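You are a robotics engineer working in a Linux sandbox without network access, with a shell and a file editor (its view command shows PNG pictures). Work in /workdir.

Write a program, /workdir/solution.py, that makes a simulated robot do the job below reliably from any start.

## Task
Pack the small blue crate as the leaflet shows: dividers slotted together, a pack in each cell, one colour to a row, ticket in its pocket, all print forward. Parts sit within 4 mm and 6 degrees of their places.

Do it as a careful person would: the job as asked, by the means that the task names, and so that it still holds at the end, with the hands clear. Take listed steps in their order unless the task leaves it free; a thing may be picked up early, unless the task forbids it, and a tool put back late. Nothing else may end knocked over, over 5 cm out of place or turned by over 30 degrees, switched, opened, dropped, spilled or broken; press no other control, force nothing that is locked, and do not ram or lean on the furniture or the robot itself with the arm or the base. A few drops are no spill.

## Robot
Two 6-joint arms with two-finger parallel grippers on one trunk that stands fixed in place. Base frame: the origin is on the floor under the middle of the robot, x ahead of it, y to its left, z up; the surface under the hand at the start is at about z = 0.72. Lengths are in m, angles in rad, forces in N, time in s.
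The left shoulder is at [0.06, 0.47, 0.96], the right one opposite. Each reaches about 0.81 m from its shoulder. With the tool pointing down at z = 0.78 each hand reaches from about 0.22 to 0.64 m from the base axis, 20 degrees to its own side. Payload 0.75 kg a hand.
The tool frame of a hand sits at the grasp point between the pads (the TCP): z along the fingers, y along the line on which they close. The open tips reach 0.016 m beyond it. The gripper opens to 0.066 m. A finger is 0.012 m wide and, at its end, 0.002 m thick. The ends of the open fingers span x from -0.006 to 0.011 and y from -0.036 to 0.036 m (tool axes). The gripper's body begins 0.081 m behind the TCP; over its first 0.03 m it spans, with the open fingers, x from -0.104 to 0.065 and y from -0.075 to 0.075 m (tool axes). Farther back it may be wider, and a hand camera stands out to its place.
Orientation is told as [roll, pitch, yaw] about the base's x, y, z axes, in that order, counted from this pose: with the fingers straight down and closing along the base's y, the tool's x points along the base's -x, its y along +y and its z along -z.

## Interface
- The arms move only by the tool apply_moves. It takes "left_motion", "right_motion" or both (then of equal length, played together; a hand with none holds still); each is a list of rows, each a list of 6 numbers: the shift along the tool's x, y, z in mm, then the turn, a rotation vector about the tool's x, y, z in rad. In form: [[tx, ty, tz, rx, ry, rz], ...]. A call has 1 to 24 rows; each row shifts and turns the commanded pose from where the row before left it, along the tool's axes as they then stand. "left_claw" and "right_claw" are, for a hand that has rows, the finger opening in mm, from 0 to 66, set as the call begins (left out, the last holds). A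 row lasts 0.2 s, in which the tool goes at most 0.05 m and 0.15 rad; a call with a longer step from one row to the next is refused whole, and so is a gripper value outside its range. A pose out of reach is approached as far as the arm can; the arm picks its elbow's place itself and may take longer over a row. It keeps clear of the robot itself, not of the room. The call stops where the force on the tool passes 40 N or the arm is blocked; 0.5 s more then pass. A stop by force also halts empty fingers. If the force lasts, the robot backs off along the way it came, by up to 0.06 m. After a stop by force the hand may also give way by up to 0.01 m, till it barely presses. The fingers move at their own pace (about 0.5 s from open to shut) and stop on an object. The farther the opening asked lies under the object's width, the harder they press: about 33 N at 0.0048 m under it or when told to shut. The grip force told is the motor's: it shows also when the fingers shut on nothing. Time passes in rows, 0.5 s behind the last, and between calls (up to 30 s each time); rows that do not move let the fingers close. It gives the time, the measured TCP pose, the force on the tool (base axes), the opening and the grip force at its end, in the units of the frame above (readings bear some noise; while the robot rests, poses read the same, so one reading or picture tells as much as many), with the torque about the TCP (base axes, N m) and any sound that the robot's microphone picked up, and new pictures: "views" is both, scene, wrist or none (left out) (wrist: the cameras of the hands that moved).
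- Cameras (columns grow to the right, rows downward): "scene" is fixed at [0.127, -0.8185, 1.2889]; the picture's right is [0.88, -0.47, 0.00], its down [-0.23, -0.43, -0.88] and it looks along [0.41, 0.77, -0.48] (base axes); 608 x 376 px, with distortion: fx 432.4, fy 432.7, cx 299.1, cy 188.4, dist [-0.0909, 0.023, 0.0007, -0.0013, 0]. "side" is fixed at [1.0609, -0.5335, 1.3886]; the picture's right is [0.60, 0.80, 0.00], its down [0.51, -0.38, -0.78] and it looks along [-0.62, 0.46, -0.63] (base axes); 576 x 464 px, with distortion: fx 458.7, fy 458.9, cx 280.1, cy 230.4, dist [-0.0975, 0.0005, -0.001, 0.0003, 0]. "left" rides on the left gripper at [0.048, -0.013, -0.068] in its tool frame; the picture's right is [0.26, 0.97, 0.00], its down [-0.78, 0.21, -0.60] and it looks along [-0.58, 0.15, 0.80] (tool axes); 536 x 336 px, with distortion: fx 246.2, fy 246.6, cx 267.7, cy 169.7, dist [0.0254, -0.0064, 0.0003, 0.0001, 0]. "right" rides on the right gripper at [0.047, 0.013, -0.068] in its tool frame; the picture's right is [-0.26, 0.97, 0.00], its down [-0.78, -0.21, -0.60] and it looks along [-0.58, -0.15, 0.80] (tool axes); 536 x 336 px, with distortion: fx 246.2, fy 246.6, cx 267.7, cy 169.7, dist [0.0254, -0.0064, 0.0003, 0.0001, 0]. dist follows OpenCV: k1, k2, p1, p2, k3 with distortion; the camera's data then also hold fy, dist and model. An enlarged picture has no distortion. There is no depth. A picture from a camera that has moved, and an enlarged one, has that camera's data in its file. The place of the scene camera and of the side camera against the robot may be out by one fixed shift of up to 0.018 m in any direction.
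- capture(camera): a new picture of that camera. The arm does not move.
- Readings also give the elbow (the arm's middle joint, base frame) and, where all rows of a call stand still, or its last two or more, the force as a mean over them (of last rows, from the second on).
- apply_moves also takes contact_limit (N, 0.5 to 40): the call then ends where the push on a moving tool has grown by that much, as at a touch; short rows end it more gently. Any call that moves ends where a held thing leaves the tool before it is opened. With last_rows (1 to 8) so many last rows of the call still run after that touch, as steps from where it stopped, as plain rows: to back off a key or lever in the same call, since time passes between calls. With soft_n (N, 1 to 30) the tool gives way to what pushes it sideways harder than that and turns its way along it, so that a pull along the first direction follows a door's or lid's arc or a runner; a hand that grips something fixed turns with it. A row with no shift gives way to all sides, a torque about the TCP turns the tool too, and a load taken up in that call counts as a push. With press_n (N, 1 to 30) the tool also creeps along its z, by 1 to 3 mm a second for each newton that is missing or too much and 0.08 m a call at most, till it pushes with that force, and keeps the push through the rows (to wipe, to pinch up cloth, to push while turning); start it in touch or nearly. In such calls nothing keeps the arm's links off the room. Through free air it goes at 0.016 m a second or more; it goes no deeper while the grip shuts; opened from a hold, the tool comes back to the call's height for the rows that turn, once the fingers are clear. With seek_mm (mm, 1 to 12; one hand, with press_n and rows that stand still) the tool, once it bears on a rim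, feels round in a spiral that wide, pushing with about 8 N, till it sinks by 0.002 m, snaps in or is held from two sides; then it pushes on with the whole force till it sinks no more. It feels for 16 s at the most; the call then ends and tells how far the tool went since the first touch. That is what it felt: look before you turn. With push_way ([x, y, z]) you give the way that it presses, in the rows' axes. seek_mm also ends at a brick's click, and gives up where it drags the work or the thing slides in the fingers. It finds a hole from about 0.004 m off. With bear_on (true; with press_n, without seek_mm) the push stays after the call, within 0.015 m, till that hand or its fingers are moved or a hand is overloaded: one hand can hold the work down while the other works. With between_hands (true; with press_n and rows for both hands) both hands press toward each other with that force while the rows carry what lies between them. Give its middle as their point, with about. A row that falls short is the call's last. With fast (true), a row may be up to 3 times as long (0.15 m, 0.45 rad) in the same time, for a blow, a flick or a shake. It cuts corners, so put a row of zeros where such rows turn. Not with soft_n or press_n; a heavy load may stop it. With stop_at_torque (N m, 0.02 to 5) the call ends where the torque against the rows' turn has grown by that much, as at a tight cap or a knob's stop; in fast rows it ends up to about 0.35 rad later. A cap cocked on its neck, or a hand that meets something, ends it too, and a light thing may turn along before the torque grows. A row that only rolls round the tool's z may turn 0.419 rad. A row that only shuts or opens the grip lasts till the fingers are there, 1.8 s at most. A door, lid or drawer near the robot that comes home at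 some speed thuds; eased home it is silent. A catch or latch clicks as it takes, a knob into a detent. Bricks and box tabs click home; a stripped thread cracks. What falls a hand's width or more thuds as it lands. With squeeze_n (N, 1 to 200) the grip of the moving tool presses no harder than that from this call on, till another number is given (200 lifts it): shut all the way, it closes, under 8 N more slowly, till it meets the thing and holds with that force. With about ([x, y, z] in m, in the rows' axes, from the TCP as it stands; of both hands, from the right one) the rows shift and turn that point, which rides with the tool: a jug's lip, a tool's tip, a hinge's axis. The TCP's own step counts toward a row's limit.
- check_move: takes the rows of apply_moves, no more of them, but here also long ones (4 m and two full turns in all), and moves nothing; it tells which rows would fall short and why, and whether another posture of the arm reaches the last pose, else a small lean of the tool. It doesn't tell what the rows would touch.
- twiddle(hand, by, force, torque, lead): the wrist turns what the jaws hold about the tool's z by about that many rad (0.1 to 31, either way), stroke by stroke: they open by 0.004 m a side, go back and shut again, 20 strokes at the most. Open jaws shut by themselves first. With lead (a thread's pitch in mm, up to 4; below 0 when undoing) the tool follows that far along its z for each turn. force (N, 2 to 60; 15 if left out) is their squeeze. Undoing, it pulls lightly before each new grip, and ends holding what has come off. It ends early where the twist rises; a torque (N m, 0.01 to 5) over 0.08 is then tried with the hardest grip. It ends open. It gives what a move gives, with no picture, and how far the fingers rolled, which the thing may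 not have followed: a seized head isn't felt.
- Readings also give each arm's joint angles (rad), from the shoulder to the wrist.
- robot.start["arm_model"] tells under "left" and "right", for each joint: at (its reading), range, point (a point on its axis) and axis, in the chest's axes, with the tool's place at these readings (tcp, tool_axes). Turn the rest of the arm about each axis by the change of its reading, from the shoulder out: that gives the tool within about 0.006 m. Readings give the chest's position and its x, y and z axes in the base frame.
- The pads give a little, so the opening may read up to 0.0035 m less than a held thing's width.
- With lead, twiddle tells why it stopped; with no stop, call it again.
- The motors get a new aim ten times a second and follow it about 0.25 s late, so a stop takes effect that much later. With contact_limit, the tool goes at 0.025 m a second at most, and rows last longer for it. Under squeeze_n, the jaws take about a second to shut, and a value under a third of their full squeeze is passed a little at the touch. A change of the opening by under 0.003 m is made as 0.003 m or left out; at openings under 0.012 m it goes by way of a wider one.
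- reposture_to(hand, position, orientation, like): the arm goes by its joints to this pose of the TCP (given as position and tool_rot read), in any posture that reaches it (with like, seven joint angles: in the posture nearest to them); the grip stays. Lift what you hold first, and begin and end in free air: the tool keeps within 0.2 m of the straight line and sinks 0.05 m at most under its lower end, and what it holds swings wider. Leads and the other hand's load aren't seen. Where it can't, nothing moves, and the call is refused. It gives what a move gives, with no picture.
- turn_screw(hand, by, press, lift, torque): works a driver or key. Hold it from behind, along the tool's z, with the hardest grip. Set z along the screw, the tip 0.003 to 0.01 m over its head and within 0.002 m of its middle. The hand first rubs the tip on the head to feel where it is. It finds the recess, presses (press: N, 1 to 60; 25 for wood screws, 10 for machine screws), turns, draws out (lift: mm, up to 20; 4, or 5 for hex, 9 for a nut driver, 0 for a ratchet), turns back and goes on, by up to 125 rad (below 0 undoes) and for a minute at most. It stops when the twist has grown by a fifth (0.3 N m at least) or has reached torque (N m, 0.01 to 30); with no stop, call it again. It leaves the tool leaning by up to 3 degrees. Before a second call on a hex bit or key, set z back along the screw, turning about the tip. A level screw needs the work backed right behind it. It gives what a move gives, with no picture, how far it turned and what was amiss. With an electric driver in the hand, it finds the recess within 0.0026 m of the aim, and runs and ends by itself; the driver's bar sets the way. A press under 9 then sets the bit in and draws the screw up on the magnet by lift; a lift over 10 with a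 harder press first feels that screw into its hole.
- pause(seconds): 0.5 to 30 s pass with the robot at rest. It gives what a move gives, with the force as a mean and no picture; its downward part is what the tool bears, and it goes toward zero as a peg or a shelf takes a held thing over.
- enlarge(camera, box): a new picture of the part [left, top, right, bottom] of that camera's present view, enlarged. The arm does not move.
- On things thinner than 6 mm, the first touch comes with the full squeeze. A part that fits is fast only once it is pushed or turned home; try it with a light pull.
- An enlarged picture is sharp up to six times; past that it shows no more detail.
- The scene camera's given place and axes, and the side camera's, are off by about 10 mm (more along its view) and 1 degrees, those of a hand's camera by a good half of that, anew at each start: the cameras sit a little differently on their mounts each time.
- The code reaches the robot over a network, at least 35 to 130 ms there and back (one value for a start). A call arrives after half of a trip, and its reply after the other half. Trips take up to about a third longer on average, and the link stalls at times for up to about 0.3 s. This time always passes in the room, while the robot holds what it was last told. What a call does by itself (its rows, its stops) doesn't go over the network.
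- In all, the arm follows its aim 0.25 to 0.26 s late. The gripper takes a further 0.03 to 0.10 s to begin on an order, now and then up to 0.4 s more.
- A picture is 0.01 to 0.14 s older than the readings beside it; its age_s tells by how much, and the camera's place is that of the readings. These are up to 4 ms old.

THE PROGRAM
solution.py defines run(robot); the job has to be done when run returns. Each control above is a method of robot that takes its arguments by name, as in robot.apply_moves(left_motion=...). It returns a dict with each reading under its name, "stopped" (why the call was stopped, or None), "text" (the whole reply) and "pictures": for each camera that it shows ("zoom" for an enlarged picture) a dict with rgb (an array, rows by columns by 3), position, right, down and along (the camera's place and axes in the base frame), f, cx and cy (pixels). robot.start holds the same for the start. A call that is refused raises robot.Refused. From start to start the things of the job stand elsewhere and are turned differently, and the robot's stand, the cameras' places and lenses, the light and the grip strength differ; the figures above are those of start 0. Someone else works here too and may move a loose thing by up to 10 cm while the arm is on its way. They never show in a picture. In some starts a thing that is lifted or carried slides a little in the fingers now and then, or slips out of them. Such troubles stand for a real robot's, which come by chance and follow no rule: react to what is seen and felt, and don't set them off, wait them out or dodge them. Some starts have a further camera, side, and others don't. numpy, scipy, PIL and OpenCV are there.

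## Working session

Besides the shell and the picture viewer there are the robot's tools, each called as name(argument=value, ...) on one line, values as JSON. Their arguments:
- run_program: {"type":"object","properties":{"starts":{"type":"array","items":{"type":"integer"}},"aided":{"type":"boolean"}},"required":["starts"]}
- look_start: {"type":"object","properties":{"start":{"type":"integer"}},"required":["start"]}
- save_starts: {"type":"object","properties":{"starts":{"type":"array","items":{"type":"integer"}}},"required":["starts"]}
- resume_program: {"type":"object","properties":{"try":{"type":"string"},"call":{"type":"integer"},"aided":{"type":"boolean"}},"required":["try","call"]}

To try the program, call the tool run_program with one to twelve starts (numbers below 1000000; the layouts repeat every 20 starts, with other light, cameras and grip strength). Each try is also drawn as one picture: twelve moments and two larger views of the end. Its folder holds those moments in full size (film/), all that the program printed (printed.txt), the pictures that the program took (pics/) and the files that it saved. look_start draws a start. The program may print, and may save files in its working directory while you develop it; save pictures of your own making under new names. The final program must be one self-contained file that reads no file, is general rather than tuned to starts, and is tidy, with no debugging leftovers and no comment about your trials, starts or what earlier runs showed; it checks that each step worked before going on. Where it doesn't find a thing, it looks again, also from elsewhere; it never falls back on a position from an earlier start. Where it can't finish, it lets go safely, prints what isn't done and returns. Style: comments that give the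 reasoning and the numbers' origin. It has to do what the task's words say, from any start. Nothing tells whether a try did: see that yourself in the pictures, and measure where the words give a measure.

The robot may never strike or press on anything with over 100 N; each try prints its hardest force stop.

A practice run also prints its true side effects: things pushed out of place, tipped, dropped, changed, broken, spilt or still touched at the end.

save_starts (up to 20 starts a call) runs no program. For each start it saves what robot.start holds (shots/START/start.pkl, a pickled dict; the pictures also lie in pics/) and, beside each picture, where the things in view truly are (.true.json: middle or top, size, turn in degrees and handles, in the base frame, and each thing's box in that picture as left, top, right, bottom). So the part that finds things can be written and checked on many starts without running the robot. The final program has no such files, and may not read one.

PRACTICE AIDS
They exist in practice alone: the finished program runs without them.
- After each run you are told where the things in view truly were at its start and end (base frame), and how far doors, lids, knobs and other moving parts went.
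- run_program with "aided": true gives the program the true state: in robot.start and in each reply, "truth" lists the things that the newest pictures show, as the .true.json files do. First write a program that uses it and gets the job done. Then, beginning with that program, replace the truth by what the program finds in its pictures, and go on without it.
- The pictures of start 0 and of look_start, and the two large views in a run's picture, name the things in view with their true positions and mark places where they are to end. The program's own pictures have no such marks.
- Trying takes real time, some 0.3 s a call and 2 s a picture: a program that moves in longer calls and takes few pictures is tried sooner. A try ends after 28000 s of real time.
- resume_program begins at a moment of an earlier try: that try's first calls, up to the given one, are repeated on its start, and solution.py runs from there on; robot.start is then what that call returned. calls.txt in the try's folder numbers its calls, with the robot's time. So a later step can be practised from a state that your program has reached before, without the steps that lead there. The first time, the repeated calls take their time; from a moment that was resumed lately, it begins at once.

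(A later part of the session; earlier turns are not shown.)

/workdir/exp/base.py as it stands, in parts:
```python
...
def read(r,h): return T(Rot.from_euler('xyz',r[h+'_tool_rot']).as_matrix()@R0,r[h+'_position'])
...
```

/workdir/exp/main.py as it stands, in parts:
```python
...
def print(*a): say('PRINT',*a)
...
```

run_program(starts=[200,201,202,204,205,206,207,208,209,210,211,223])

```text
start 200: the program ran to its end; ended at 1458 s after 958 calls; force stops 0; side effects: none; picture: runs/021_start200/film.png
truly, at the start (base frame, m): small crate middle [0.526, -0.099, 0.764], turned -92.0 degrees; long divider middle [0.517, -0.31, 0.765], turned 8.0 degrees; short divider middle [0.528, -0.389, 0.765], turned 8.0 degrees; long divider middle [0.522, -0.349, 0.765], turned 8.0 degrees; short divider middle [0.533, -0.429, 0.765], turned 8.0 degrees; order ticket middle [0.539, -0.469, 0.766], turned 8.0 degrees; garlic pack middle [0.439, 0.251, 0.794], turned -78.0 degrees; garlic pack middle [0.54, 0.165, 0.794], turned -76.0 degrees; garlic pack middle [0.338, 0.336, 0.794], turned -79.0 degrees; salted pack middle [0.49, 0.373, 0.794], turned -73.0 degrees; salted pack middle [0.388, 0.128, 0.794], turned -75.0 degrees; salted pack middle [0.414, 0.355, 0.794], turned -76.0 degrees; chilli pack middle [0.363, 0.232, 0.794], turned -73.0 degrees; chilli pack middle [0.464, 0.147, 0.794], turned -79.0 degrees; chilli pack middle [0.515, 0.269, 0.794], turned -75.0 degrees; flavour tray middle [0.439, 0.251, 0.727], turned -76.0 degrees
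truly, at the end (base frame, m): small crate middle [0.399, -0.091, 0.764], turned -77.0 degrees; long divider middle [0.378, -0.095, 0.761], turned -77.0 degrees; short divider middle [0.413, -0.135, 0.761], turned 13.0 degrees; long divider middle [0.428, -0.084, 0.761], turned -77.0 degrees; short divider middle [0.393, -0.045, 0.761], turned 13.0 degrees; order ticket middle [0.319, -0.109, 0.796], turned -77.0 degrees; garlic pack middle [0.433, 0.011, 0.794], turned -77.0 degrees; garlic pack middle [0.453, -0.076, 0.794], turned -77.0 degrees; garlic pack middle [0.473, -0.168, 0.794], turned -77.0 degrees; salted pack middle [0.425, -0.178, 0.794], turned -77.0 degrees; salted pack middle [0.384, -0.002, 0.794], turned -77.0 degrees; salted pack middle [0.405, -0.091, 0.794], turned -77.0 degrees; chilli pack middle [0.374, -0.191, 0.794], turned -77.0 degrees; chilli pack middle [0.334, -0.014, 0.794], turned -77.0 degrees; chilli pack middle [0.354, -0.101, 0.794], turned -77.0 degrees; bench scale power button middle [0.574, 0.558, 0.747], slid to -0.0 (shut 0.0, open 0.002)
truly, parts that move: bench scale power button slides from 0 (shut) to 2 (open) mm: -0 at the start, -0 to -0 on the way, -0 at the end; bench scale tare button slides from 0 (shut) to 2 (open) mm: -0 at the start, -0 to -0 on the way, -0 at the end
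[404]    judged green pack OFF 3.0 -0.5 0.1 -0.0 0.3 -0.4 0.91 0.80/300
[659]    judged yellow pack OFF -2.6 -0.4 0.8 0.1 0.1 -0.1 0.94 0.83/192
[787]    judged red pack OFF 2.6 -0.4 0.2 -0.1 0.1 0.3 0.89 0.69/304
[958] PRINT The crate is packed.

start 201: the program ran to its end; ended at 1460 s after 914 calls; force stops 0; side effects: none; picture: runs/021_start201/film.png
truly, at the start (base frame, m): small crate middle [0.419, -0.106, 0.764], turned -9.0 degrees; long divider middle [0.453, -0.311, 0.765], turned 19.0 degrees; short divider middle [0.48, -0.387, 0.765], turned 19.0 degrees; long divider middle [0.467, -0.349, 0.765], turned 19.0 degrees; short divider middle [0.493, -0.424, 0.765], turned 19.0 degrees; order ticket middle [0.507, -0.463, 0.766], turned 19.0 degrees; garlic pack middle [0.396, 0.26, 0.794], turned -82.0 degrees; garlic pack middle [0.49, 0.167, 0.794], turned -81.0 degrees; garlic pack middle [0.301, 0.352, 0.794], turned -84.0 degrees; salted pack middle [0.455, 0.378, 0.794], turned -78.0 degrees; salted pack middle [0.336, 0.141, 0.794], turned -79.0 degrees; salted pack middle [0.378, 0.365, 0.794], turned -81.0 degrees; chilli pack middle [0.319, 0.247, 0.794], turned -78.0 degrees; chilli pack middle [0.413, 0.154, 0.794], turned -84.0 degrees; chilli pack middle [0.473, 0.272, 0.794], turned -79.0 degrees; flavour tray middle [0.396, 0.26, 0.727], turned -81.0 degrees
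truly, at the end (base frame, m): small crate middle [0.419, -0.106, 0.764], turned -9.0 degrees; long divider middle [0.417, -0.127, 0.761], turned -9.0 degrees; short divider middle [0.466, -0.108, 0.761], turned 81.0 degrees; long divider middle [0.424, -0.076, 0.761], turned -9.0 degrees; short divider middle [0.375, -0.095, 0.761], turned 81.0 degrees; order ticket middle [0.407, -0.189, 0.796], turned -9.0 degrees; garlic pack middle [0.428, -0.051, 0.794], turned -9.0 degrees; garlic pack middle [0.518, -0.066, 0.794], turned -9.0 degrees; garlic pack middle [0.337, -0.039, 0.794], turned -8.0 degrees; salted pack middle [0.329, -0.089, 0.794], turned -9.0 degrees; salted pack middle [0.512, -0.116, 0.794], turned -9.0 degrees; salted pack middle [0.421, -0.103, 0.794], turned -9.0 degrees; chilli pack middle [0.504, -0.165, 0.794], turned -9.0 degrees; chilli pack middle [0.413, -0.152, 0.794], turned -9.0 degrees; chilli pack middle [0.322, -0.139, 0.794], turned -9.0 degrees; stiff open pouch middle [0.525, 0.76, 0.815], turned -95.0 degrees
truly, parts that move: bench scale power button slides from 0 (shut) to 2 (open) mm: -0 at the start, -0 to -0 on the way, -0 at the end; bench scale tare button slides from 0 (shut) to 2 (open) mm: -0 at the start, -0 to -0 on the way, -0 at the end
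[914] PRINT The crate is packed.

start 202: the program ran to its end; ended at 1350 s after 847 calls; force stops 0; side effects: none; picture: runs/021_start202/film.png
truly, at the start (base frame, m): small crate middle [0.424, -0.075, 0.764], turned -25.0 degrees; long divider middle [0.465, -0.267, 0.765], turned 9.0 degrees; short divider middle [0.477, -0.346, 0.765], turned 9.0 degrees; long divider middle [0.471, -0.307, 0.765], turned 9.0 degrees; short divider middle [0.483, -0.386, 0.765], turned 9.0 degrees; order ticket middle [0.49, -0.426, 0.766], turned 9.0 degrees; garlic pack middle [0.394, 0.276, 0.794], turned -85.0 degrees; garlic pack middle [0.484, 0.179, 0.794], turned -83.0 degrees; garlic pack middle [0.304, 0.373, 0.794], turned -86.0 degrees; salted pack middle [0.459, 0.391, 0.794], turned -80.0 degrees; salted pack middle [0.329, 0.161, 0.794], turned -82.0 degrees; salted pack middle [0.382, 0.382, 0.794], turned -83.0 degrees; chilli pack middle [0.317, 0.267, 0.794], turned -80.0 degrees; chilli pack middle [0.406, 0.17, 0.794], turned -86.0 degrees; chilli pack middle [0.471, 0.285, 0.794], turned -82.0 degrees; flavour tray middle [0.394, 0.276, 0.727], turned -83.0 degrees
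truly, at the end (base frame, m): small crate middle [0.424, -0.074, 0.764], turned -25.0 degrees; long divider middle [0.437, -0.047, 0.761], turned -25.0 degrees; short divider middle [0.385, -0.051, 0.761], turned 65.0 degrees; long divider middle [0.415, -0.094, 0.761], turned -25.0 degrees; short divider middle [0.468, -0.09, 0.761], turned -115.0 degrees; order ticket middle [0.389, -0.148, 0.796], turned -25.0 degrees; garlic pack middle [0.449, -0.025, 0.794], turned -26.0 degrees; garlic pack middle [0.364, 0.015, 0.794], turned -25.0 degrees; garlic pack middle [0.531, -0.062, 0.794], turned -25.0 degrees; salted pack middle [0.343, -0.032, 0.794], turned -25.0 degrees; salted pack middle [0.509, -0.109, 0.794], turned -25.0 degrees; salted pack middle [0.427, -0.072, 0.794], turned -26.0 degrees; chilli pack middle [0.489, -0.154, 0.794], turned -25.0 degrees; chilli pack middle [0.404, -0.115, 0.794], turned -25.0 degrees; chilli pack middle [0.32, -0.076, 0.794], turned -25.0 degrees; bench scale tare button middle [0.524, 0.579, 0.747], slid to -0.0 (shut 0.0, open 0.002)
truly, parts that move: bench scale tare button slides from 0 (shut) to 2 (open) mm: -0 at the start, -0 to -0 on the way, -0 at the end
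[847] PRINT The crate is packed.

start 204: the program ran to its end; ended at 1425 s after 881 calls; force stops 0; side effects: none; picture: runs/021_start204/film.png
truly, at the start (base frame, m): small crate middle [0.428, -0.103, 0.764], turned -86.0 degrees; long divider middle [0.442, -0.318, 0.765], turned -2.0 degrees; short divider middle [0.438, -0.398, 0.765], turned -2.0 degrees; long divider middle [0.44, -0.358, 0.765], turned -2.0 degrees; short divider middle [0.437, -0.438, 0.765], turned -2.0 degrees; order ticket middle [0.435, -0.479, 0.766], turned -2.0 degrees; garlic pack middle [0.392, 0.241, 0.794], turned -83.0 degrees; garlic pack middle [0.484, 0.146, 0.794], turned -82.0 degrees; garlic pack middle [0.299, 0.336, 0.794], turned -85.0 degrees; salted pack middle [0.454, 0.358, 0.794], turned -79.0 degrees; salted pack middle [0.329, 0.124, 0.794], turned -80.0 degrees; salted pack middle [0.376, 0.347, 0.794], turned -82.0 degrees; chilli pack middle [0.314, 0.23, 0.794], turned -79.0 degrees; chilli pack middle [0.407, 0.135, 0.794], turned -85.0 degrees; chilli pack middle [0.469, 0.252, 0.794], turned -80.0 degrees; divider stand middle [0.438, -0.398, 0.734], turned -92.0 degrees
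truly, at the end (base frame, m): small crate middle [0.428, -0.104, 0.764], turned -86.0 degrees; long divider middle [0.458, -0.101, 0.761], turned 94.0 degrees; short divider middle [0.429, -0.057, 0.761], turned -175.0 degrees; long divider middle [0.407, -0.105, 0.761], turned 94.0 degrees; short divider middle [0.437, -0.149, 0.761], turned -176.0 degrees; order ticket middle [0.346, -0.11, 0.796], turned -86.0 degrees; garlic pack middle [0.476, -0.009, 0.794], turned -86.0 degrees; garlic pack middle [0.482, -0.098, 0.794], turned -86.0 degrees; garlic pack middle [0.489, -0.191, 0.794], turned -86.0 degrees; salted pack middle [0.439, -0.195, 0.794], turned -86.0 degrees; salted pack middle [0.43, -0.103, 0.794], turned -86.0 degrees; salted pack middle [0.425, -0.012, 0.794], turned -86.0 degrees; chilli pack middle [0.375, -0.015, 0.794], turned -86.0 degrees; chilli pack middle [0.382, -0.109, 0.794], turned -86.0 degrees; chilli pack middle [0.388, -0.198, 0.794], turned -86.0 degrees; bench scale tare button middle [0.524, 0.529, 0.747], slid to -0.0 (shut 0.0, open 0.002)
truly, parts that move: bench scale power button slides from 0 (shut) to 2 (open) mm: -0 at the start, -0 to -0 on the way, -0 at the end; bench scale tare button slides from 0 (shut) to 2 (open) mm: -0 at the start, -0 to -0 on the way, -0 at the end
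[881] PRINT The crate is packed.

start 205: the program ran to its end; ended at 1604 s after 996 calls; force stops 0; side effects: none; picture: runs/021_start205/film.png
truly, at the start (base frame, m): small crate middle [0.471, -0.201, 0.764], turned 4.0 degrees; long divider middle [0.512, -0.365, 0.765], turned -8.0 degrees; short divider middle [0.5, -0.444, 0.765], turned -8.0 degrees; long divider middle [0.506, -0.405, 0.765], turned -8.0 degrees; short divider middle [0.494, -0.484, 0.765], turned -8.0 degrees; order ticket middle [0.489, -0.524, 0.766], turned -8.0 degrees; garlic pack middle [0.438, 0.184, 0.794], turned -82.0 degrees; garlic pack middle [0.533, 0.092, 0.794], turned -80.0 degrees; garlic pack middle [0.342, 0.276, 0.794], turned -83.0 degrees; salted pack middle [0.496, 0.303, 0.794], turned -77.0 degrees; salted pack middle [0.379, 0.066, 0.794], turned -79.0 degrees; salted pack middle [0.419, 0.29, 0.794], turned -80.0 degrees; chilli pack middle [0.361, 0.171, 0.794], turned -77.0 degrees; chilli pack middle [0.456, 0.079, 0.794], turned -83.0 degrees; chilli pack middle [0.514, 0.198, 0.794], turned -79.0 degrees; flavour tray middle [0.438, 0.184, 0.727], turned -80.0 degrees
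truly, at the end (base frame, m): small crate middle [0.471, -0.201, 0.764], turned 4.0 degrees; long divider middle [0.472, -0.222, 0.761], turned -176.0 degrees; short divider middle [0.517, -0.193, 0.761], turned -86.0 degrees; long divider middle [0.469, -0.171, 0.761], turned -176.0 degrees; short divider middle [0.425, -0.2, 0.761], turned -86.0 degrees; order ticket middle [0.477, -0.282, 0.796], turned 4.0 degrees; garlic pack middle [0.558, -0.138, 0.794], turned 4.0 degrees; garlic pack middle [0.375, -0.153, 0.794], turned 4.0 degrees; garlic pack middle [0.466, -0.146, 0.794], turned 4.0 degrees; salted pack middle [0.379, -0.204, 0.794], turned 4.0 degrees; salted pack middle [0.561, -0.189, 0.794], turned 4.0 degrees; salted pack middle [0.471, -0.196, 0.794], turned 4.0 degrees; chilli pack middle [0.566, -0.239, 0.794], turned 4.0 degrees; chilli pack middle [0.381, -0.255, 0.794], turned 4.0 degrees; chilli pack middle [0.473, -0.247, 0.794], turned 4.0 degrees; stiff open pouch middle [0.575, 0.71, 0.815], turned -95.0 degrees
[996] PRINT The crate is packed.

start 206: the program ran to its end; ended at 1431 s after 934 calls; force stops 0; side effects: none; picture: runs/021_start206/film.png
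truly, at the start (base frame, m): small crate middle [0.413, -0.009, 0.764], turned -86.0 degrees; long divider middle [0.375, -0.233, 0.765], turned 7.0 degrees; short divider middle [0.385, -0.313, 0.765], turned 7.0 degrees; long divider middle [0.38, -0.273, 0.765], turned 7.0 degrees; short divider middle [0.389, -0.352, 0.765], turned 7.0 degrees; order ticket middle [0.395, -0.393, 0.766], turned 7.0 degrees; garlic pack middle [0.344, 0.326, 0.794], turned -85.0 degrees; garlic pack middle [0.434, 0.229, 0.794], turned -83.0 degrees; garlic pack middle [0.254, 0.423, 0.794], turned -86.0 degrees; salted pack middle [0.409, 0.441, 0.794], turned -80.0 degrees; salted pack middle [0.279, 0.211, 0.794], turned -82.0 degrees; salted pack middle [0.332, 0.432, 0.794], turned -83.0 degrees; chilli pack middle [0.267, 0.317, 0.794], turned -80.0 degrees; chilli pack middle [0.356, 0.22, 0.794], turned -86.0 degrees; chilli pack middle [0.421, 0.335, 0.794], turned -82.0 degrees; flavour tray middle [0.344, 0.326, 0.727], turned -83.0 degrees
truly, at the end (base frame, m): small crate middle [0.413, -0.008, 0.764], turned -86.0 degrees; long divider middle [0.392, -0.01, 0.761], turned -86.0 degrees; short divider middle [0.422, -0.053, 0.761], turned -176.0 degrees; long divider middle [0.444, -0.006, 0.761], turned -86.0 degrees; short divider middle [0.415, 0.038, 0.761], turned -176.0 degrees; order ticket middle [0.329, -0.013, 0.796], turned -86.0 degrees; garlic pack middle [0.469, -0.004, 0.794], turned -86.0 degrees; garlic pack middle [0.463, 0.087, 0.794], turned -86.0 degrees; garlic pack middle [0.475, -0.097, 0.794], turned -86.0 degrees; salted pack middle [0.422, -0.099, 0.794], turned -86.0 degrees; salted pack middle [0.413, 0.082, 0.794], turned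 -87.0 degrees; salted pack middle [0.416, -0.01, 0.794], turned -87.0 degrees; chilli pack middle [0.368, -0.012, 0.794], turned -86.0 degrees; chilli pack middle [0.363, 0.079, 0.794], turned -87.0 degrees; chilli pack middle [0.373, -0.104, 0.794], turned -86.0 degrees; flavour tray middle [0.344, 0.326, 0.727], turned -83.0 degrees
truly, parts that move: bench scale power button slides from 0 (shut) to 2 (open) mm: -0 at the start, -0 to -0 on the way, -0 at the end; bench scale tare button slides from 0 (shut) to 2 (open) mm: -0 at the start, -0 to -0 on the way, -0 at the end
[389]    judged green pack OFF 2.8 -0.6 0.4 -0.0 0.1 -0.5 0.81 0.51/313
[646]    judged yellow pack OFF 3.9 -0.6 0.6 -0.1 0.3 -0.1 0.92 0.71/385
[676]    judged yellow pack OFF -3.1 -0.9 0.6 0.0 0.2 0.5 0.94 0.90/328
[751]    judged red pack OFF 2.5 0.9 0.5 -0.2 -0.1 -0.0 0.86 0.74/345
[934] PRINT The crate is packed.

start 207: the program ran to its end; ended at 1591 s after 1001 calls; force stops 0; side effects: none; picture: runs/021_start207/film.png
truly, at the start (base frame, m): small crate middle [0.414, -0.116, 0.764], turned 18.0 degrees; long divider middle [0.434, -0.322, 0.765], turned 6.0 degrees; short divider middle [0.443, -0.402, 0.765], turned 6.0 degrees; long divider middle [0.439, -0.362, 0.765], turned 6.0 degrees; short divider middle [0.448, -0.441, 0.765], turned 6.0 degrees; order ticket middle [0.452, -0.482, 0.766], turned 6.0 degrees; garlic pack middle [0.392, 0.239, 0.794], turned -84.0 degrees; garlic pack middle [0.483, 0.144, 0.794], turned -82.0 degrees; garlic pack middle [0.3, 0.335, 0.794], turned -85.0 degrees; salted pack middle [0.455, 0.356, 0.794], turned -79.0 degrees; salted pack middle [0.328, 0.123, 0.794], turned -81.0 degrees; salted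 pack middle [0.377, 0.345, 0.794], turned -82.0 degrees; chilli pack middle [0.314, 0.229, 0.794], turned -79.0 degrees; chilli pack middle [0.406, 0.133, 0.794], turned -85.0 degrees; chilli pack middle [0.469, 0.25, 0.794], turned -81.0 degrees; flavour tray middle [0.392, 0.239, 0.727], turned -82.0 degrees
truly, at the end (base frame, m): small crate middle [0.415, -0.116, 0.764], turned 18.0 degrees; long divider middle [0.421, -0.135, 0.761], turned 18.0 degrees; short divider middle [0.457, -0.096, 0.761], turned -72.0 degrees; long divider middle [0.405, -0.087, 0.761], turned 18.0 degrees; short divider middle [0.37, -0.125, 0.761], turned 108.0 degrees; order ticket middle [0.441, -0.196, 0.796], turned 18.0 degrees; garlic pack middle [0.398, -0.063, 0.794], turned 18.0 degrees; garlic pack middle [0.484, -0.035, 0.794], turned 18.0 degrees; garlic pack middle [0.311, -0.092, 0.794], turned 18.0 degrees; salted pack middle [0.326, -0.141, 0.794], turned 18.0 degrees; salted pack middle [0.501, -0.083, 0.794], turned 18.0 degrees; salted pack middle [0.414, -0.111, 0.794], turned 18.0 degrees; chilli pack middle [0.517, -0.132, 0.794], turned 18.0 degrees; chilli pack middle [0.43, -0.16, 0.794], turned 18.0 degrees; chilli pack middle [0.342, -0.189, 0.794], turned 19.0 degrees; stiff open pouch middle [0.525, 0.76, 0.815], turned -95.0 degrees
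truly, parts that move: bench scale tare button slides from 0 (shut) to 2 (open) mm: -0 at the start, -0 to -0 on the way, -0 at the end; bench scale power button slides from 0 (shut) to 2 (open) mm: -0 at the start, -0 to -0 on the way, -0 at the end
[963]    judged ticket OFF -0.1 -4.2 -0.3 1.6 0.0 -0.0 0.87 0.42/186
[1001] PRINT The crate is packed.

start 208: the program ran to its end; ended at 1458 s after 913 calls; force stops 0; side effects: none; picture: runs/021_start208/film.png
truly, at the start (base frame, m): small crate middle [0.469, -0.1, 0.764], turned -89.0 degrees; long divider middle [0.448, -0.324, 0.765], turned -2.0 degrees; short divider middle [0.445, -0.404, 0.765], turned -2.0 degrees; long divider middle [0.447, -0.364, 0.765], turned -2.0 degrees; short divider middle [0.443, -0.444, 0.765], turned -2.0 degrees; order ticket middle [0.442, -0.485, 0.766], turned -2.0 degrees; garlic pack middle [0.393, 0.237, 0.794], turned -83.0 degrees; garlic pack middle [0.486, 0.144, 0.794], turned -81.0 degrees; garlic pack middle [0.299, 0.331, 0.794], turned -84.0 degrees; salted pack middle [0.453, 0.355, 0.794], turned -78.0 degrees; salted pack middle [0.332, 0.119, 0.794], turned -80.0 degrees; salted pack middle [0.376, 0.343, 0.794], turned -81.0 degrees; chilli pack middle [0.316, 0.225, 0.794], turned -78.0 degrees; chilli pack middle [0.409, 0.132, 0.794], turned -84.0 degrees; chilli pack middle [0.47, 0.249, 0.794], turned -80.0 degrees; flavour tray middle [0.393, 0.237, 0.727], turned -81.0 degrees
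truly, at the end (base frame, m): small crate middle [0.469, -0.101, 0.764], turned -89.0 degrees; long divider middle [0.447, -0.101, 0.761], turned 91.0 degrees; short divider middle [0.473, -0.054, 0.761], turned -179.0 degrees; long divider middle [0.498, -0.101, 0.761], turned -89.0 degrees; short divider middle [0.473, -0.147, 0.761], turned -179.0 degrees; order ticket middle [0.387, -0.102, 0.796], turned -89.0 degrees; garlic pack middle [0.523, -0.01, 0.794], turned -89.0 degrees; garlic pack middle [0.524, -0.1, 0.794], turned -89.0 degrees; garlic pack middle [0.525, -0.192, 0.794], turned -89.0 degrees; salted pack middle [0.474, -0.194, 0.794], turned -89.0 degrees; salted pack middle [0.474, -0.102, 0.794], turned -89.0 degrees; salted pack middle [0.472, -0.008, 0.794], turned -89.0 degrees; chilli pack middle [0.424, -0.192, 0.794], turned -89.0 degrees; chilli pack middle [0.42, -0.011, 0.794], turned -89.0 degrees; chilli pack middle [0.423, -0.102, 0.794], turned -89.0 degrees; divider stand middle [0.445, -0.404, 0.734], turned -92.0 degrees
truly, parts that move: bench scale power button slides from 0 (shut) to 2 (open) mm: -0 at the start, -0 to -0 on the way, -0 at the end; bench scale tare button slides from 0 (shut) to 2 (open) mm: -0 at the start, -0 to -0 on the way, -0 at the end
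[913] PRINT The crate is packed.

start 209: the program ran to its end; ended at 1531 s after 931 calls; force stops 0; side effects: none; picture: runs/021_start209/film.png
truly, at the start (base frame, m): small crate middle [0.381, -0.146, 0.764], turned 166.0 degrees; long divider middle [0.374, -0.327, 0.765], turned 5.0 degrees; short divider middle [0.381, -0.406, 0.765], turned 5.0 degrees; long divider middle [0.378, -0.366, 0.765], turned 5.0 degrees; short divider middle [0.385, -0.446, 0.765], turned 5.0 degrees; order ticket middle [0.389, -0.487, 0.766], turned 5.0 degrees; garlic pack middle [0.344, 0.226, 0.794], turned -85.0 degrees; garlic pack middle [0.434, 0.129, 0.794], turned -83.0 degrees; garlic pack middle [0.254, 0.323, 0.794], turned -86.0 degrees; salted pack middle [0.409, 0.341, 0.794], turned -80.0 degrees; salted pack middle [0.279, 0.111, 0.794], turned -82.0 degrees; salted pack middle [0.332, 0.332, 0.794], turned -83.0 degrees; chilli pack middle [0.267, 0.217, 0.794], turned -80.0 degrees; chilli pack middle [0.356, 0.12, 0.794], turned -86.0 degrees; chilli pack middle [0.421, 0.235, 0.794], turned -82.0 degrees; flavour tray middle [0.344, 0.226, 0.727], turned -83.0 degrees
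truly, at the end (base frame, m): small crate middle [0.381, -0.148, 0.764], turned 166.0 degrees; long divider middle [0.386, -0.127, 0.761], turned 166.0 degrees; short divider middle [0.424, -0.163, 0.761], turned -104.0 degrees; long divider middle [0.373, -0.177, 0.761], turned 166.0 degrees; short divider middle [0.335, -0.141, 0.761], turned -105.0 degrees; order ticket middle [0.401, -0.069, 0.796], turned 166.0 degrees; garlic pack middle [0.456, -0.224, 0.794], turned 166.0 degrees; garlic pack middle [0.368, -0.202, 0.794], turned 165.0 degrees; garlic pack middle [0.279, -0.18, 0.794], turned 165.0 degrees; salted pack middle [0.291, -0.129, 0.794], turned 166.0 degrees; salted pack middle [0.468, -0.174, 0.794], turned 166.0 degrees; salted pack middle [0.38, -0.153, 0.794], turned 166.0 degrees; chilli pack middle [0.393, -0.103, 0.794], turned 165.0 degrees; chilli pack middle [0.481, -0.125, 0.794], turned 165.0 degrees; chilli pack middle [0.303, -0.079, 0.794], turned 166.0 degrees; stiff open pouch middle [0.475, 0.76, 0.815], turned -95.0 degrees
truly, parts that move: bench scale power button slides from 0 (shut) to 2 (open) mm: -0 at the start, -0 to -0 on the way, -0 at the end; bench scale tare button slides from 0 (shut) to 2 (open) mm: -0 at the start, -0 to -0 on the way, -0 at the end
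[931] PRINT The crate is packed.

start 210: the program ran to its end; ended at 1297 s after 802 calls; force stops 0; side effects: none; picture: runs/021_start210/film.png
truly, at the start (base frame, m): small crate middle [0.381, 0.025, 0.764], turned 16.0 degrees; long divider middle [0.384, -0.172, 0.765], turned 13.0 degrees; short divider middle [0.402, -0.25, 0.765], turned 13.0 degrees; long divider middle [0.393, -0.211, 0.765], turned 13.0 degrees; short divider middle [0.411, -0.289, 0.765], turned 13.0 degrees; order ticket middle [0.42, -0.328, 0.766], turned 13.0 degrees; garlic pack middle [0.347, 0.413, 0.794], turned -80.0 degrees; garlic pack middle [0.445, 0.324, 0.794], turned -78.0 degrees; garlic pack middle [0.249, 0.502, 0.794], turned -81.0 degrees; salted pack middle [0.401, 0.534, 0.794], turned -75.0 degrees; salted pack middle [0.293, 0.292, 0.794], turned -77.0 degrees; salted pack middle [0.325, 0.518, 0.794], turned -78.0 degrees; chilli pack middle [0.271, 0.397, 0.794], turned -75.0 degrees; chilli pack middle [0.369, 0.308, 0.794], turned -81.0 degrees; chilli pack middle [0.423, 0.429, 0.794], turned -77.0 degrees; flavour tray middle [0.347, 0.413, 0.727], turned -78.0 degrees
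truly, at the end (base frame, m): small crate middle [0.381, 0.024, 0.764], turned 16.0 degrees; long divider middle [0.373, 0.053, 0.761], turned -164.0 degrees; short divider middle [0.425, 0.042, 0.761], turned -74.0 degrees; long divider middle [0.388, 0.004, 0.761], turned -164.0 degrees; short divider middle [0.336, 0.016, 0.761], turned -74.0 degrees; order ticket middle [0.405, -0.057, 0.796], turned 16.0 degrees; garlic pack middle [0.365, 0.078, 0.794], turned 16.0 degrees; garlic pack middle [0.453, 0.104, 0.794], turned 16.0 degrees; garlic pack middle [0.277, 0.052, 0.794], turned 17.0 degrees; salted pack middle [0.291, 0.002, 0.794], turned 16.0 degrees; salted pack middle [0.38, 0.029, 0.794], turned 16.0 degrees; salted pack middle [0.469, 0.053, 0.794], turned 16.0 degrees; chilli pack middle [0.308, -0.046, 0.794], turned 16.0 degrees; chilli pack middle [0.482, 0.007, 0.794], turned 16.0 degrees; chilli pack middle [0.395, -0.019, 0.794], turned 16.0 degrees; flavour tray middle [0.347, 0.413, 0.727], turned -78.0 degrees
truly, parts that move: bench scale tare button slides from 0 (shut) to 2 (open) mm: -0 at the start, -0 to -0 on the way, -0 at the end
[568]    judged yellow pack OFF -1.0 -2.4 0.7 0.0 -0.1 -0.1 0.85 0.76/389
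[802] PRINT The crate is packed.

start 211: the program ran to its end; ended at 1294 s after 781 calls; force stops 0; side effects: none; picture: runs/021_start211/film.png
truly, at the start (base frame, m): small crate middle [0.469, 0.04, 0.764], turned -82.0 degrees; long divider middle [0.491, -0.177, 0.765], turned 14.0 degrees; short divider middle [0.511, -0.254, 0.765], turned 14.0 degrees; long divider middle [0.501, -0.215, 0.765], turned 14.0 degrees; short divider middle [0.521, -0.293, 0.765], turned 14.0 degrees; order ticket middle [0.531, -0.332, 0.766], turned 14.0 degrees; garlic pack middle [0.438, 0.385, 0.794], turned -83.0 degrees; garlic pack middle [0.53, 0.291, 0.794], turned -82.0 degrees; garlic pack middle [0.345, 0.48, 0.794], turned -85.0 degrees; salted pack middle [0.499, 0.502, 0.794], turned -79.0 degrees; salted pack middle [0.376, 0.268, 0.794], turned -80.0 degrees; salted pack middle [0.422, 0.491, 0.794], turned -82.0 degrees; chilli pack middle [0.36, 0.374, 0.794], turned -79.0 degrees; chilli pack middle [0.453, 0.279, 0.794], turned -85.0 degrees; chilli pack middle [0.515, 0.397, 0.794], turned -80.0 degrees; flavour tray middle [0.438, 0.385, 0.727], turned -82.0 degrees
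truly, at the end (base frame, m): small crate middle [0.386, 0.002, 0.764], turned -82.0 degrees; long divider middle [0.366, -0.001, 0.761], turned 98.0 degrees; short divider middle [0.385, 0.049, 0.761], turned -172.0 degrees; long divider middle [0.417, 0.007, 0.761], turned 98.0 degrees; short divider middle [0.398, -0.042, 0.761], turned 8.0 degrees; order ticket middle [0.305, -0.009, 0.796], turned -82.0 degrees; garlic pack middle [0.439, 0.011, 0.794], turned -82.0 degrees; garlic pack middle [0.429, 0.101, 0.794], turned -82.0 degrees; garlic pack middle [0.454, -0.083, 0.794], turned -82.0 degrees; salted pack middle [0.378, 0.094, 0.794], turned -81.0 degrees; salted pack middle [0.391, 0.003, 0.794], turned -82.0 degrees; salted pack middle [0.403, -0.087, 0.794], turned -82.0 degrees; chilli pack middle [0.34, -0.004, 0.794], turned -82.0 degrees; chilli pack middle [0.351, -0.095, 0.794], turned -82.0 degrees; chilli pack middle [0.328, 0.087, 0.794], turned -82.0 degrees; flavour tray middle [0.438, 0.385, 0.727], turned -82.0 degrees
truly, parts that move: bench scale tare button slides from 0 (shut) to 2 (open) mm: -0 at the start, -0 to -0 on the way, -0 at the end
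[781] PRINT The crate is packed.

start 223: the program ran to its end; ended at 1508 s after 949 calls; force stops 0; side effects: none; picture: runs/021_start223/film.png
truly, at the start (base frame, m): small crate middle [0.553, 0.045, 0.764], turned -83.0 degrees; long divider middle [0.526, -0.178, 0.765], turned 5.0 degrees; short divider middle [0.532, -0.258, 0.765], turned 5.0 degrees; long divider middle [0.529, -0.218, 0.765], turned 5.0 degrees; short divider middle [0.536, -0.297, 0.765], turned 5.0 degrees; order ticket middle [0.539, -0.338, 0.766], turned 5.0 degrees; garlic pack middle [0.481, 0.4, 0.794], turned -73.0 degrees; garlic pack middle [0.588, 0.323, 0.794], turned -72.0 degrees; garlic pack middle [0.373, 0.477, 0.794], turned -75.0 degrees; salted pack middle [0.521, 0.526, 0.794], turned -69.0 degrees; salted pack middle [0.44, 0.274, 0.794], turned -70.0 degrees; salted pack middle [0.447, 0.502, 0.794], turned -72.0 degrees; chilli pack middle [0.407, 0.376, 0.794], turned -69.0 degrees; chilli pack middle [0.514, 0.299, 0.794], turned -75.0 degrees; chilli pack middle [0.555, 0.425, 0.794], turned -70.0 degrees; flavour tray middle [0.481, 0.4, 0.727], turned -72.0 degrees
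truly, at the end (base frame, m): small crate middle [0.438, -0.001, 0.764], turned -81.0 degrees; long divider middle [0.468, 0.004, 0.761], turned 99.0 degrees; short divider middle [0.435, 0.046, 0.761], turned 9.0 degrees; long divider middle [0.418, -0.004, 0.761], turned 99.0 degrees; short divider middle [0.449, -0.046, 0.761], turned 9.0 degrees; order ticket middle [0.357, -0.014, 0.796], turned -81.0 degrees; garlic pack middle [0.492, 0.006, 0.794], turned -82.0 degrees; garlic pack middle [0.477, 0.099, 0.794], turned -81.0 degrees; garlic pack middle [0.506, -0.083, 0.794], turned -81.0 degrees; salted pack middle [0.428, 0.091, 0.794], turned -81.0 degrees; salted pack middle [0.442, -0.001, 0.794], turned -81.0 degrees; salted pack middle [0.455, -0.091, 0.794], turned -81.0 degrees; chilli pack middle [0.377, 0.082, 0.794], turned -81.0 degrees; chilli pack middle [0.392, -0.009, 0.794], turned -81.0 degrees; chilli pack middle [0.408, -0.101, 0.794], turned -81.0 degrees; flavour tray middle [0.481, 0.4, 0.727], turned -72.0 degrees
truly, parts that move: bench scale tare button slides from 0 (shut) to 2 (open) mm: -0 at the start, -0 to -0 on the way, -0 at the end
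[497]    judged green pack OFF 2.6 -1.2 0.7 0.0 -0.1 -0.5 0.83 0.70/500
[762]    judged red pack OFF 3.1 0.2 0.2 -0.1 0.0 -0.1 0.91 0.88/285
[846]    judged red pack OFF 2.3 -1.6 0.4 0.0 0.1 0.2 0.87 0.73/509
[949] PRINT The crate is packed.
```

```bash
cd /workdir/tools; cat > margins.py <<'EOF'
import re,glob,sys,numpy as np
for d in sorted(glob.glob(f'/workdir/runs/{sys.argv[1]}_*')):
    L=open(d+'/log.txt').read().split('\n'); st=[];he=[];pr=[];fx=[];sl=[];sh=[]
    last=max(i for i,l in enumerate(L) if l.endswith('inspect'))
    for l in L:
        n=int(re.match(r'\[(\d+)',l)[1]) if l.startswith('[') else 0
        if ' stands ' in l: w=l.split('stands')[1].replace('/',' ').split(); st.append((float(w[6]),int(w[8]),n)); sh.append((round(np.hypot(float(w[0]),float(w[1])),1),n))
        if ' held ' in l: w=l.split('grip')[1].replace('/',' ').split(); he.append((float(w[6]),int(w[8]),n)); sl.append((round(np.hypot(float(w[0]),float(w[2]))),abs(round(float(w[4]))),n))
        if ' print ' in l: pr.append((float(l.split()[-1]),n))
        if 'fixed' in l: fx.append(''.join(x[:4]+' ' for x in l.split()[3:]))
    fin=[np.array(l.split(' ok ')[1].split()[:6],float) for l in L[last:] if ' ok ' in l and 'pack' in l]
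    print(d[-3:],'stand',min(st),'cnt',min(x[1] for x in st),'shift %.1f@%d'%max(sh),'held',min(he),'slip',max(sl),max(x[1] for x in sl),'print',min(pr)[0],fx,'final %d %.1f'%(len(fin),max([np.linalg.norm(f[:3]) for f in fin],default=0)),'lost',sum('LOST' in l for l in L))
EOF
python margins.py 021
```

```text
200 stand (0.6, 43, 900) cnt 32 shift 5.8@268 held (0.69, 82, 921) slip (9, 1, 136) 2 print 0.26 ['True 0.68 52 ', 'True 0.82 3 '] final 9 2.6 lost 0
201 stand (0.67, 398, 183) cnt 39 shift 3.2@495 held (0.59, 350, 122) slip (3, 1, 733) 1 print 0.38 ['True 0.81 3 ', 'True 0.85 3 '] final 9 1.9 lost 0
202 stand (0.63, 51, 476) cnt 35 shift 3.7@789 held (0.65, 159, 757) slip (5, 1, 414) 1 print 0.29 ['True 0.78 3 ', 'True 0.74 3 '] final 9 1.9 lost 0
204 stand (0.76, 90, 87) cnt 40 shift 2.3@150 held (0.71, 159, 757) slip (6, 1, 247) 1 print 0.29 ['True 0.62 56 ', 'True 0.78 3 '] final 9 2.3 lost 0
205 stand (0.52, 29, 205) cnt 27 shift 3.5@929 held (0.7, 52, 861) slip (10, 1, 488) 1 print 0.3 ['True 0.69 52 ', 'True 0.82 3 '] final 9 1.7 lost 0
206 stand (0.67, 54, 578) cnt 42 shift 4.3@388 held (0.7, 124, 439) slip (4, 2, 132) 5 print 0.34 ['True 0.65 55 ', 'True 0.75 10 '] final 9 2.5 lost 0
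207 stand (0.62, 364, 183) cnt 36 shift 3.7@962 held (0.63, 478, 166) slip (11, 1, 830) 1 print 0.36 ['True 0.77 3 ', 'True 0.70 52 '] final 9 1.3 lost 0
208 stand (0.75, 72, 330) cnt 43 shift 2.1@710 held (0.72, 426, 230) slip (4, 1, 826) 3 print 0.26 ['True 0.79 8 ', 'True 0.78 6 '] final 9 2.1 lost 0
209 stand (0.57, 41, 872) cnt 41 shift 2.6@137 held (0.64, 333, 120) slip (7, 1, 580) 1 print 0.29 ['True 0.66 55 ', 'True 0.81 3 '] final 9 2.0 lost 0
210 stand (0.63, 51, 488) cnt 40 shift 7.6@265 held (0.66, 573, 126) slip (5, 1, 426) 1 print 0.25 ['True 0.80 3 ', 'True 0.75 3 '] final 9 1.9 lost 0
211 stand (0.55, 39, 725) cnt 39 shift 3.0@111 held (0.71, 298, 266) slip (10, 0, 149) 1 print 0.32 ['True 0.63 52 ', 'True 0.77 10 '] final 9 2.5 lost 0
223 stand (0.61, 30, 892) cnt 30 shift 6.3@892 held (0.68, 129, 364) slip (7, 2, 558) 2 print 0.27 ['True 0.67 52 ', 'True 0.79 3 '] final 9 2.0 lost 0
```

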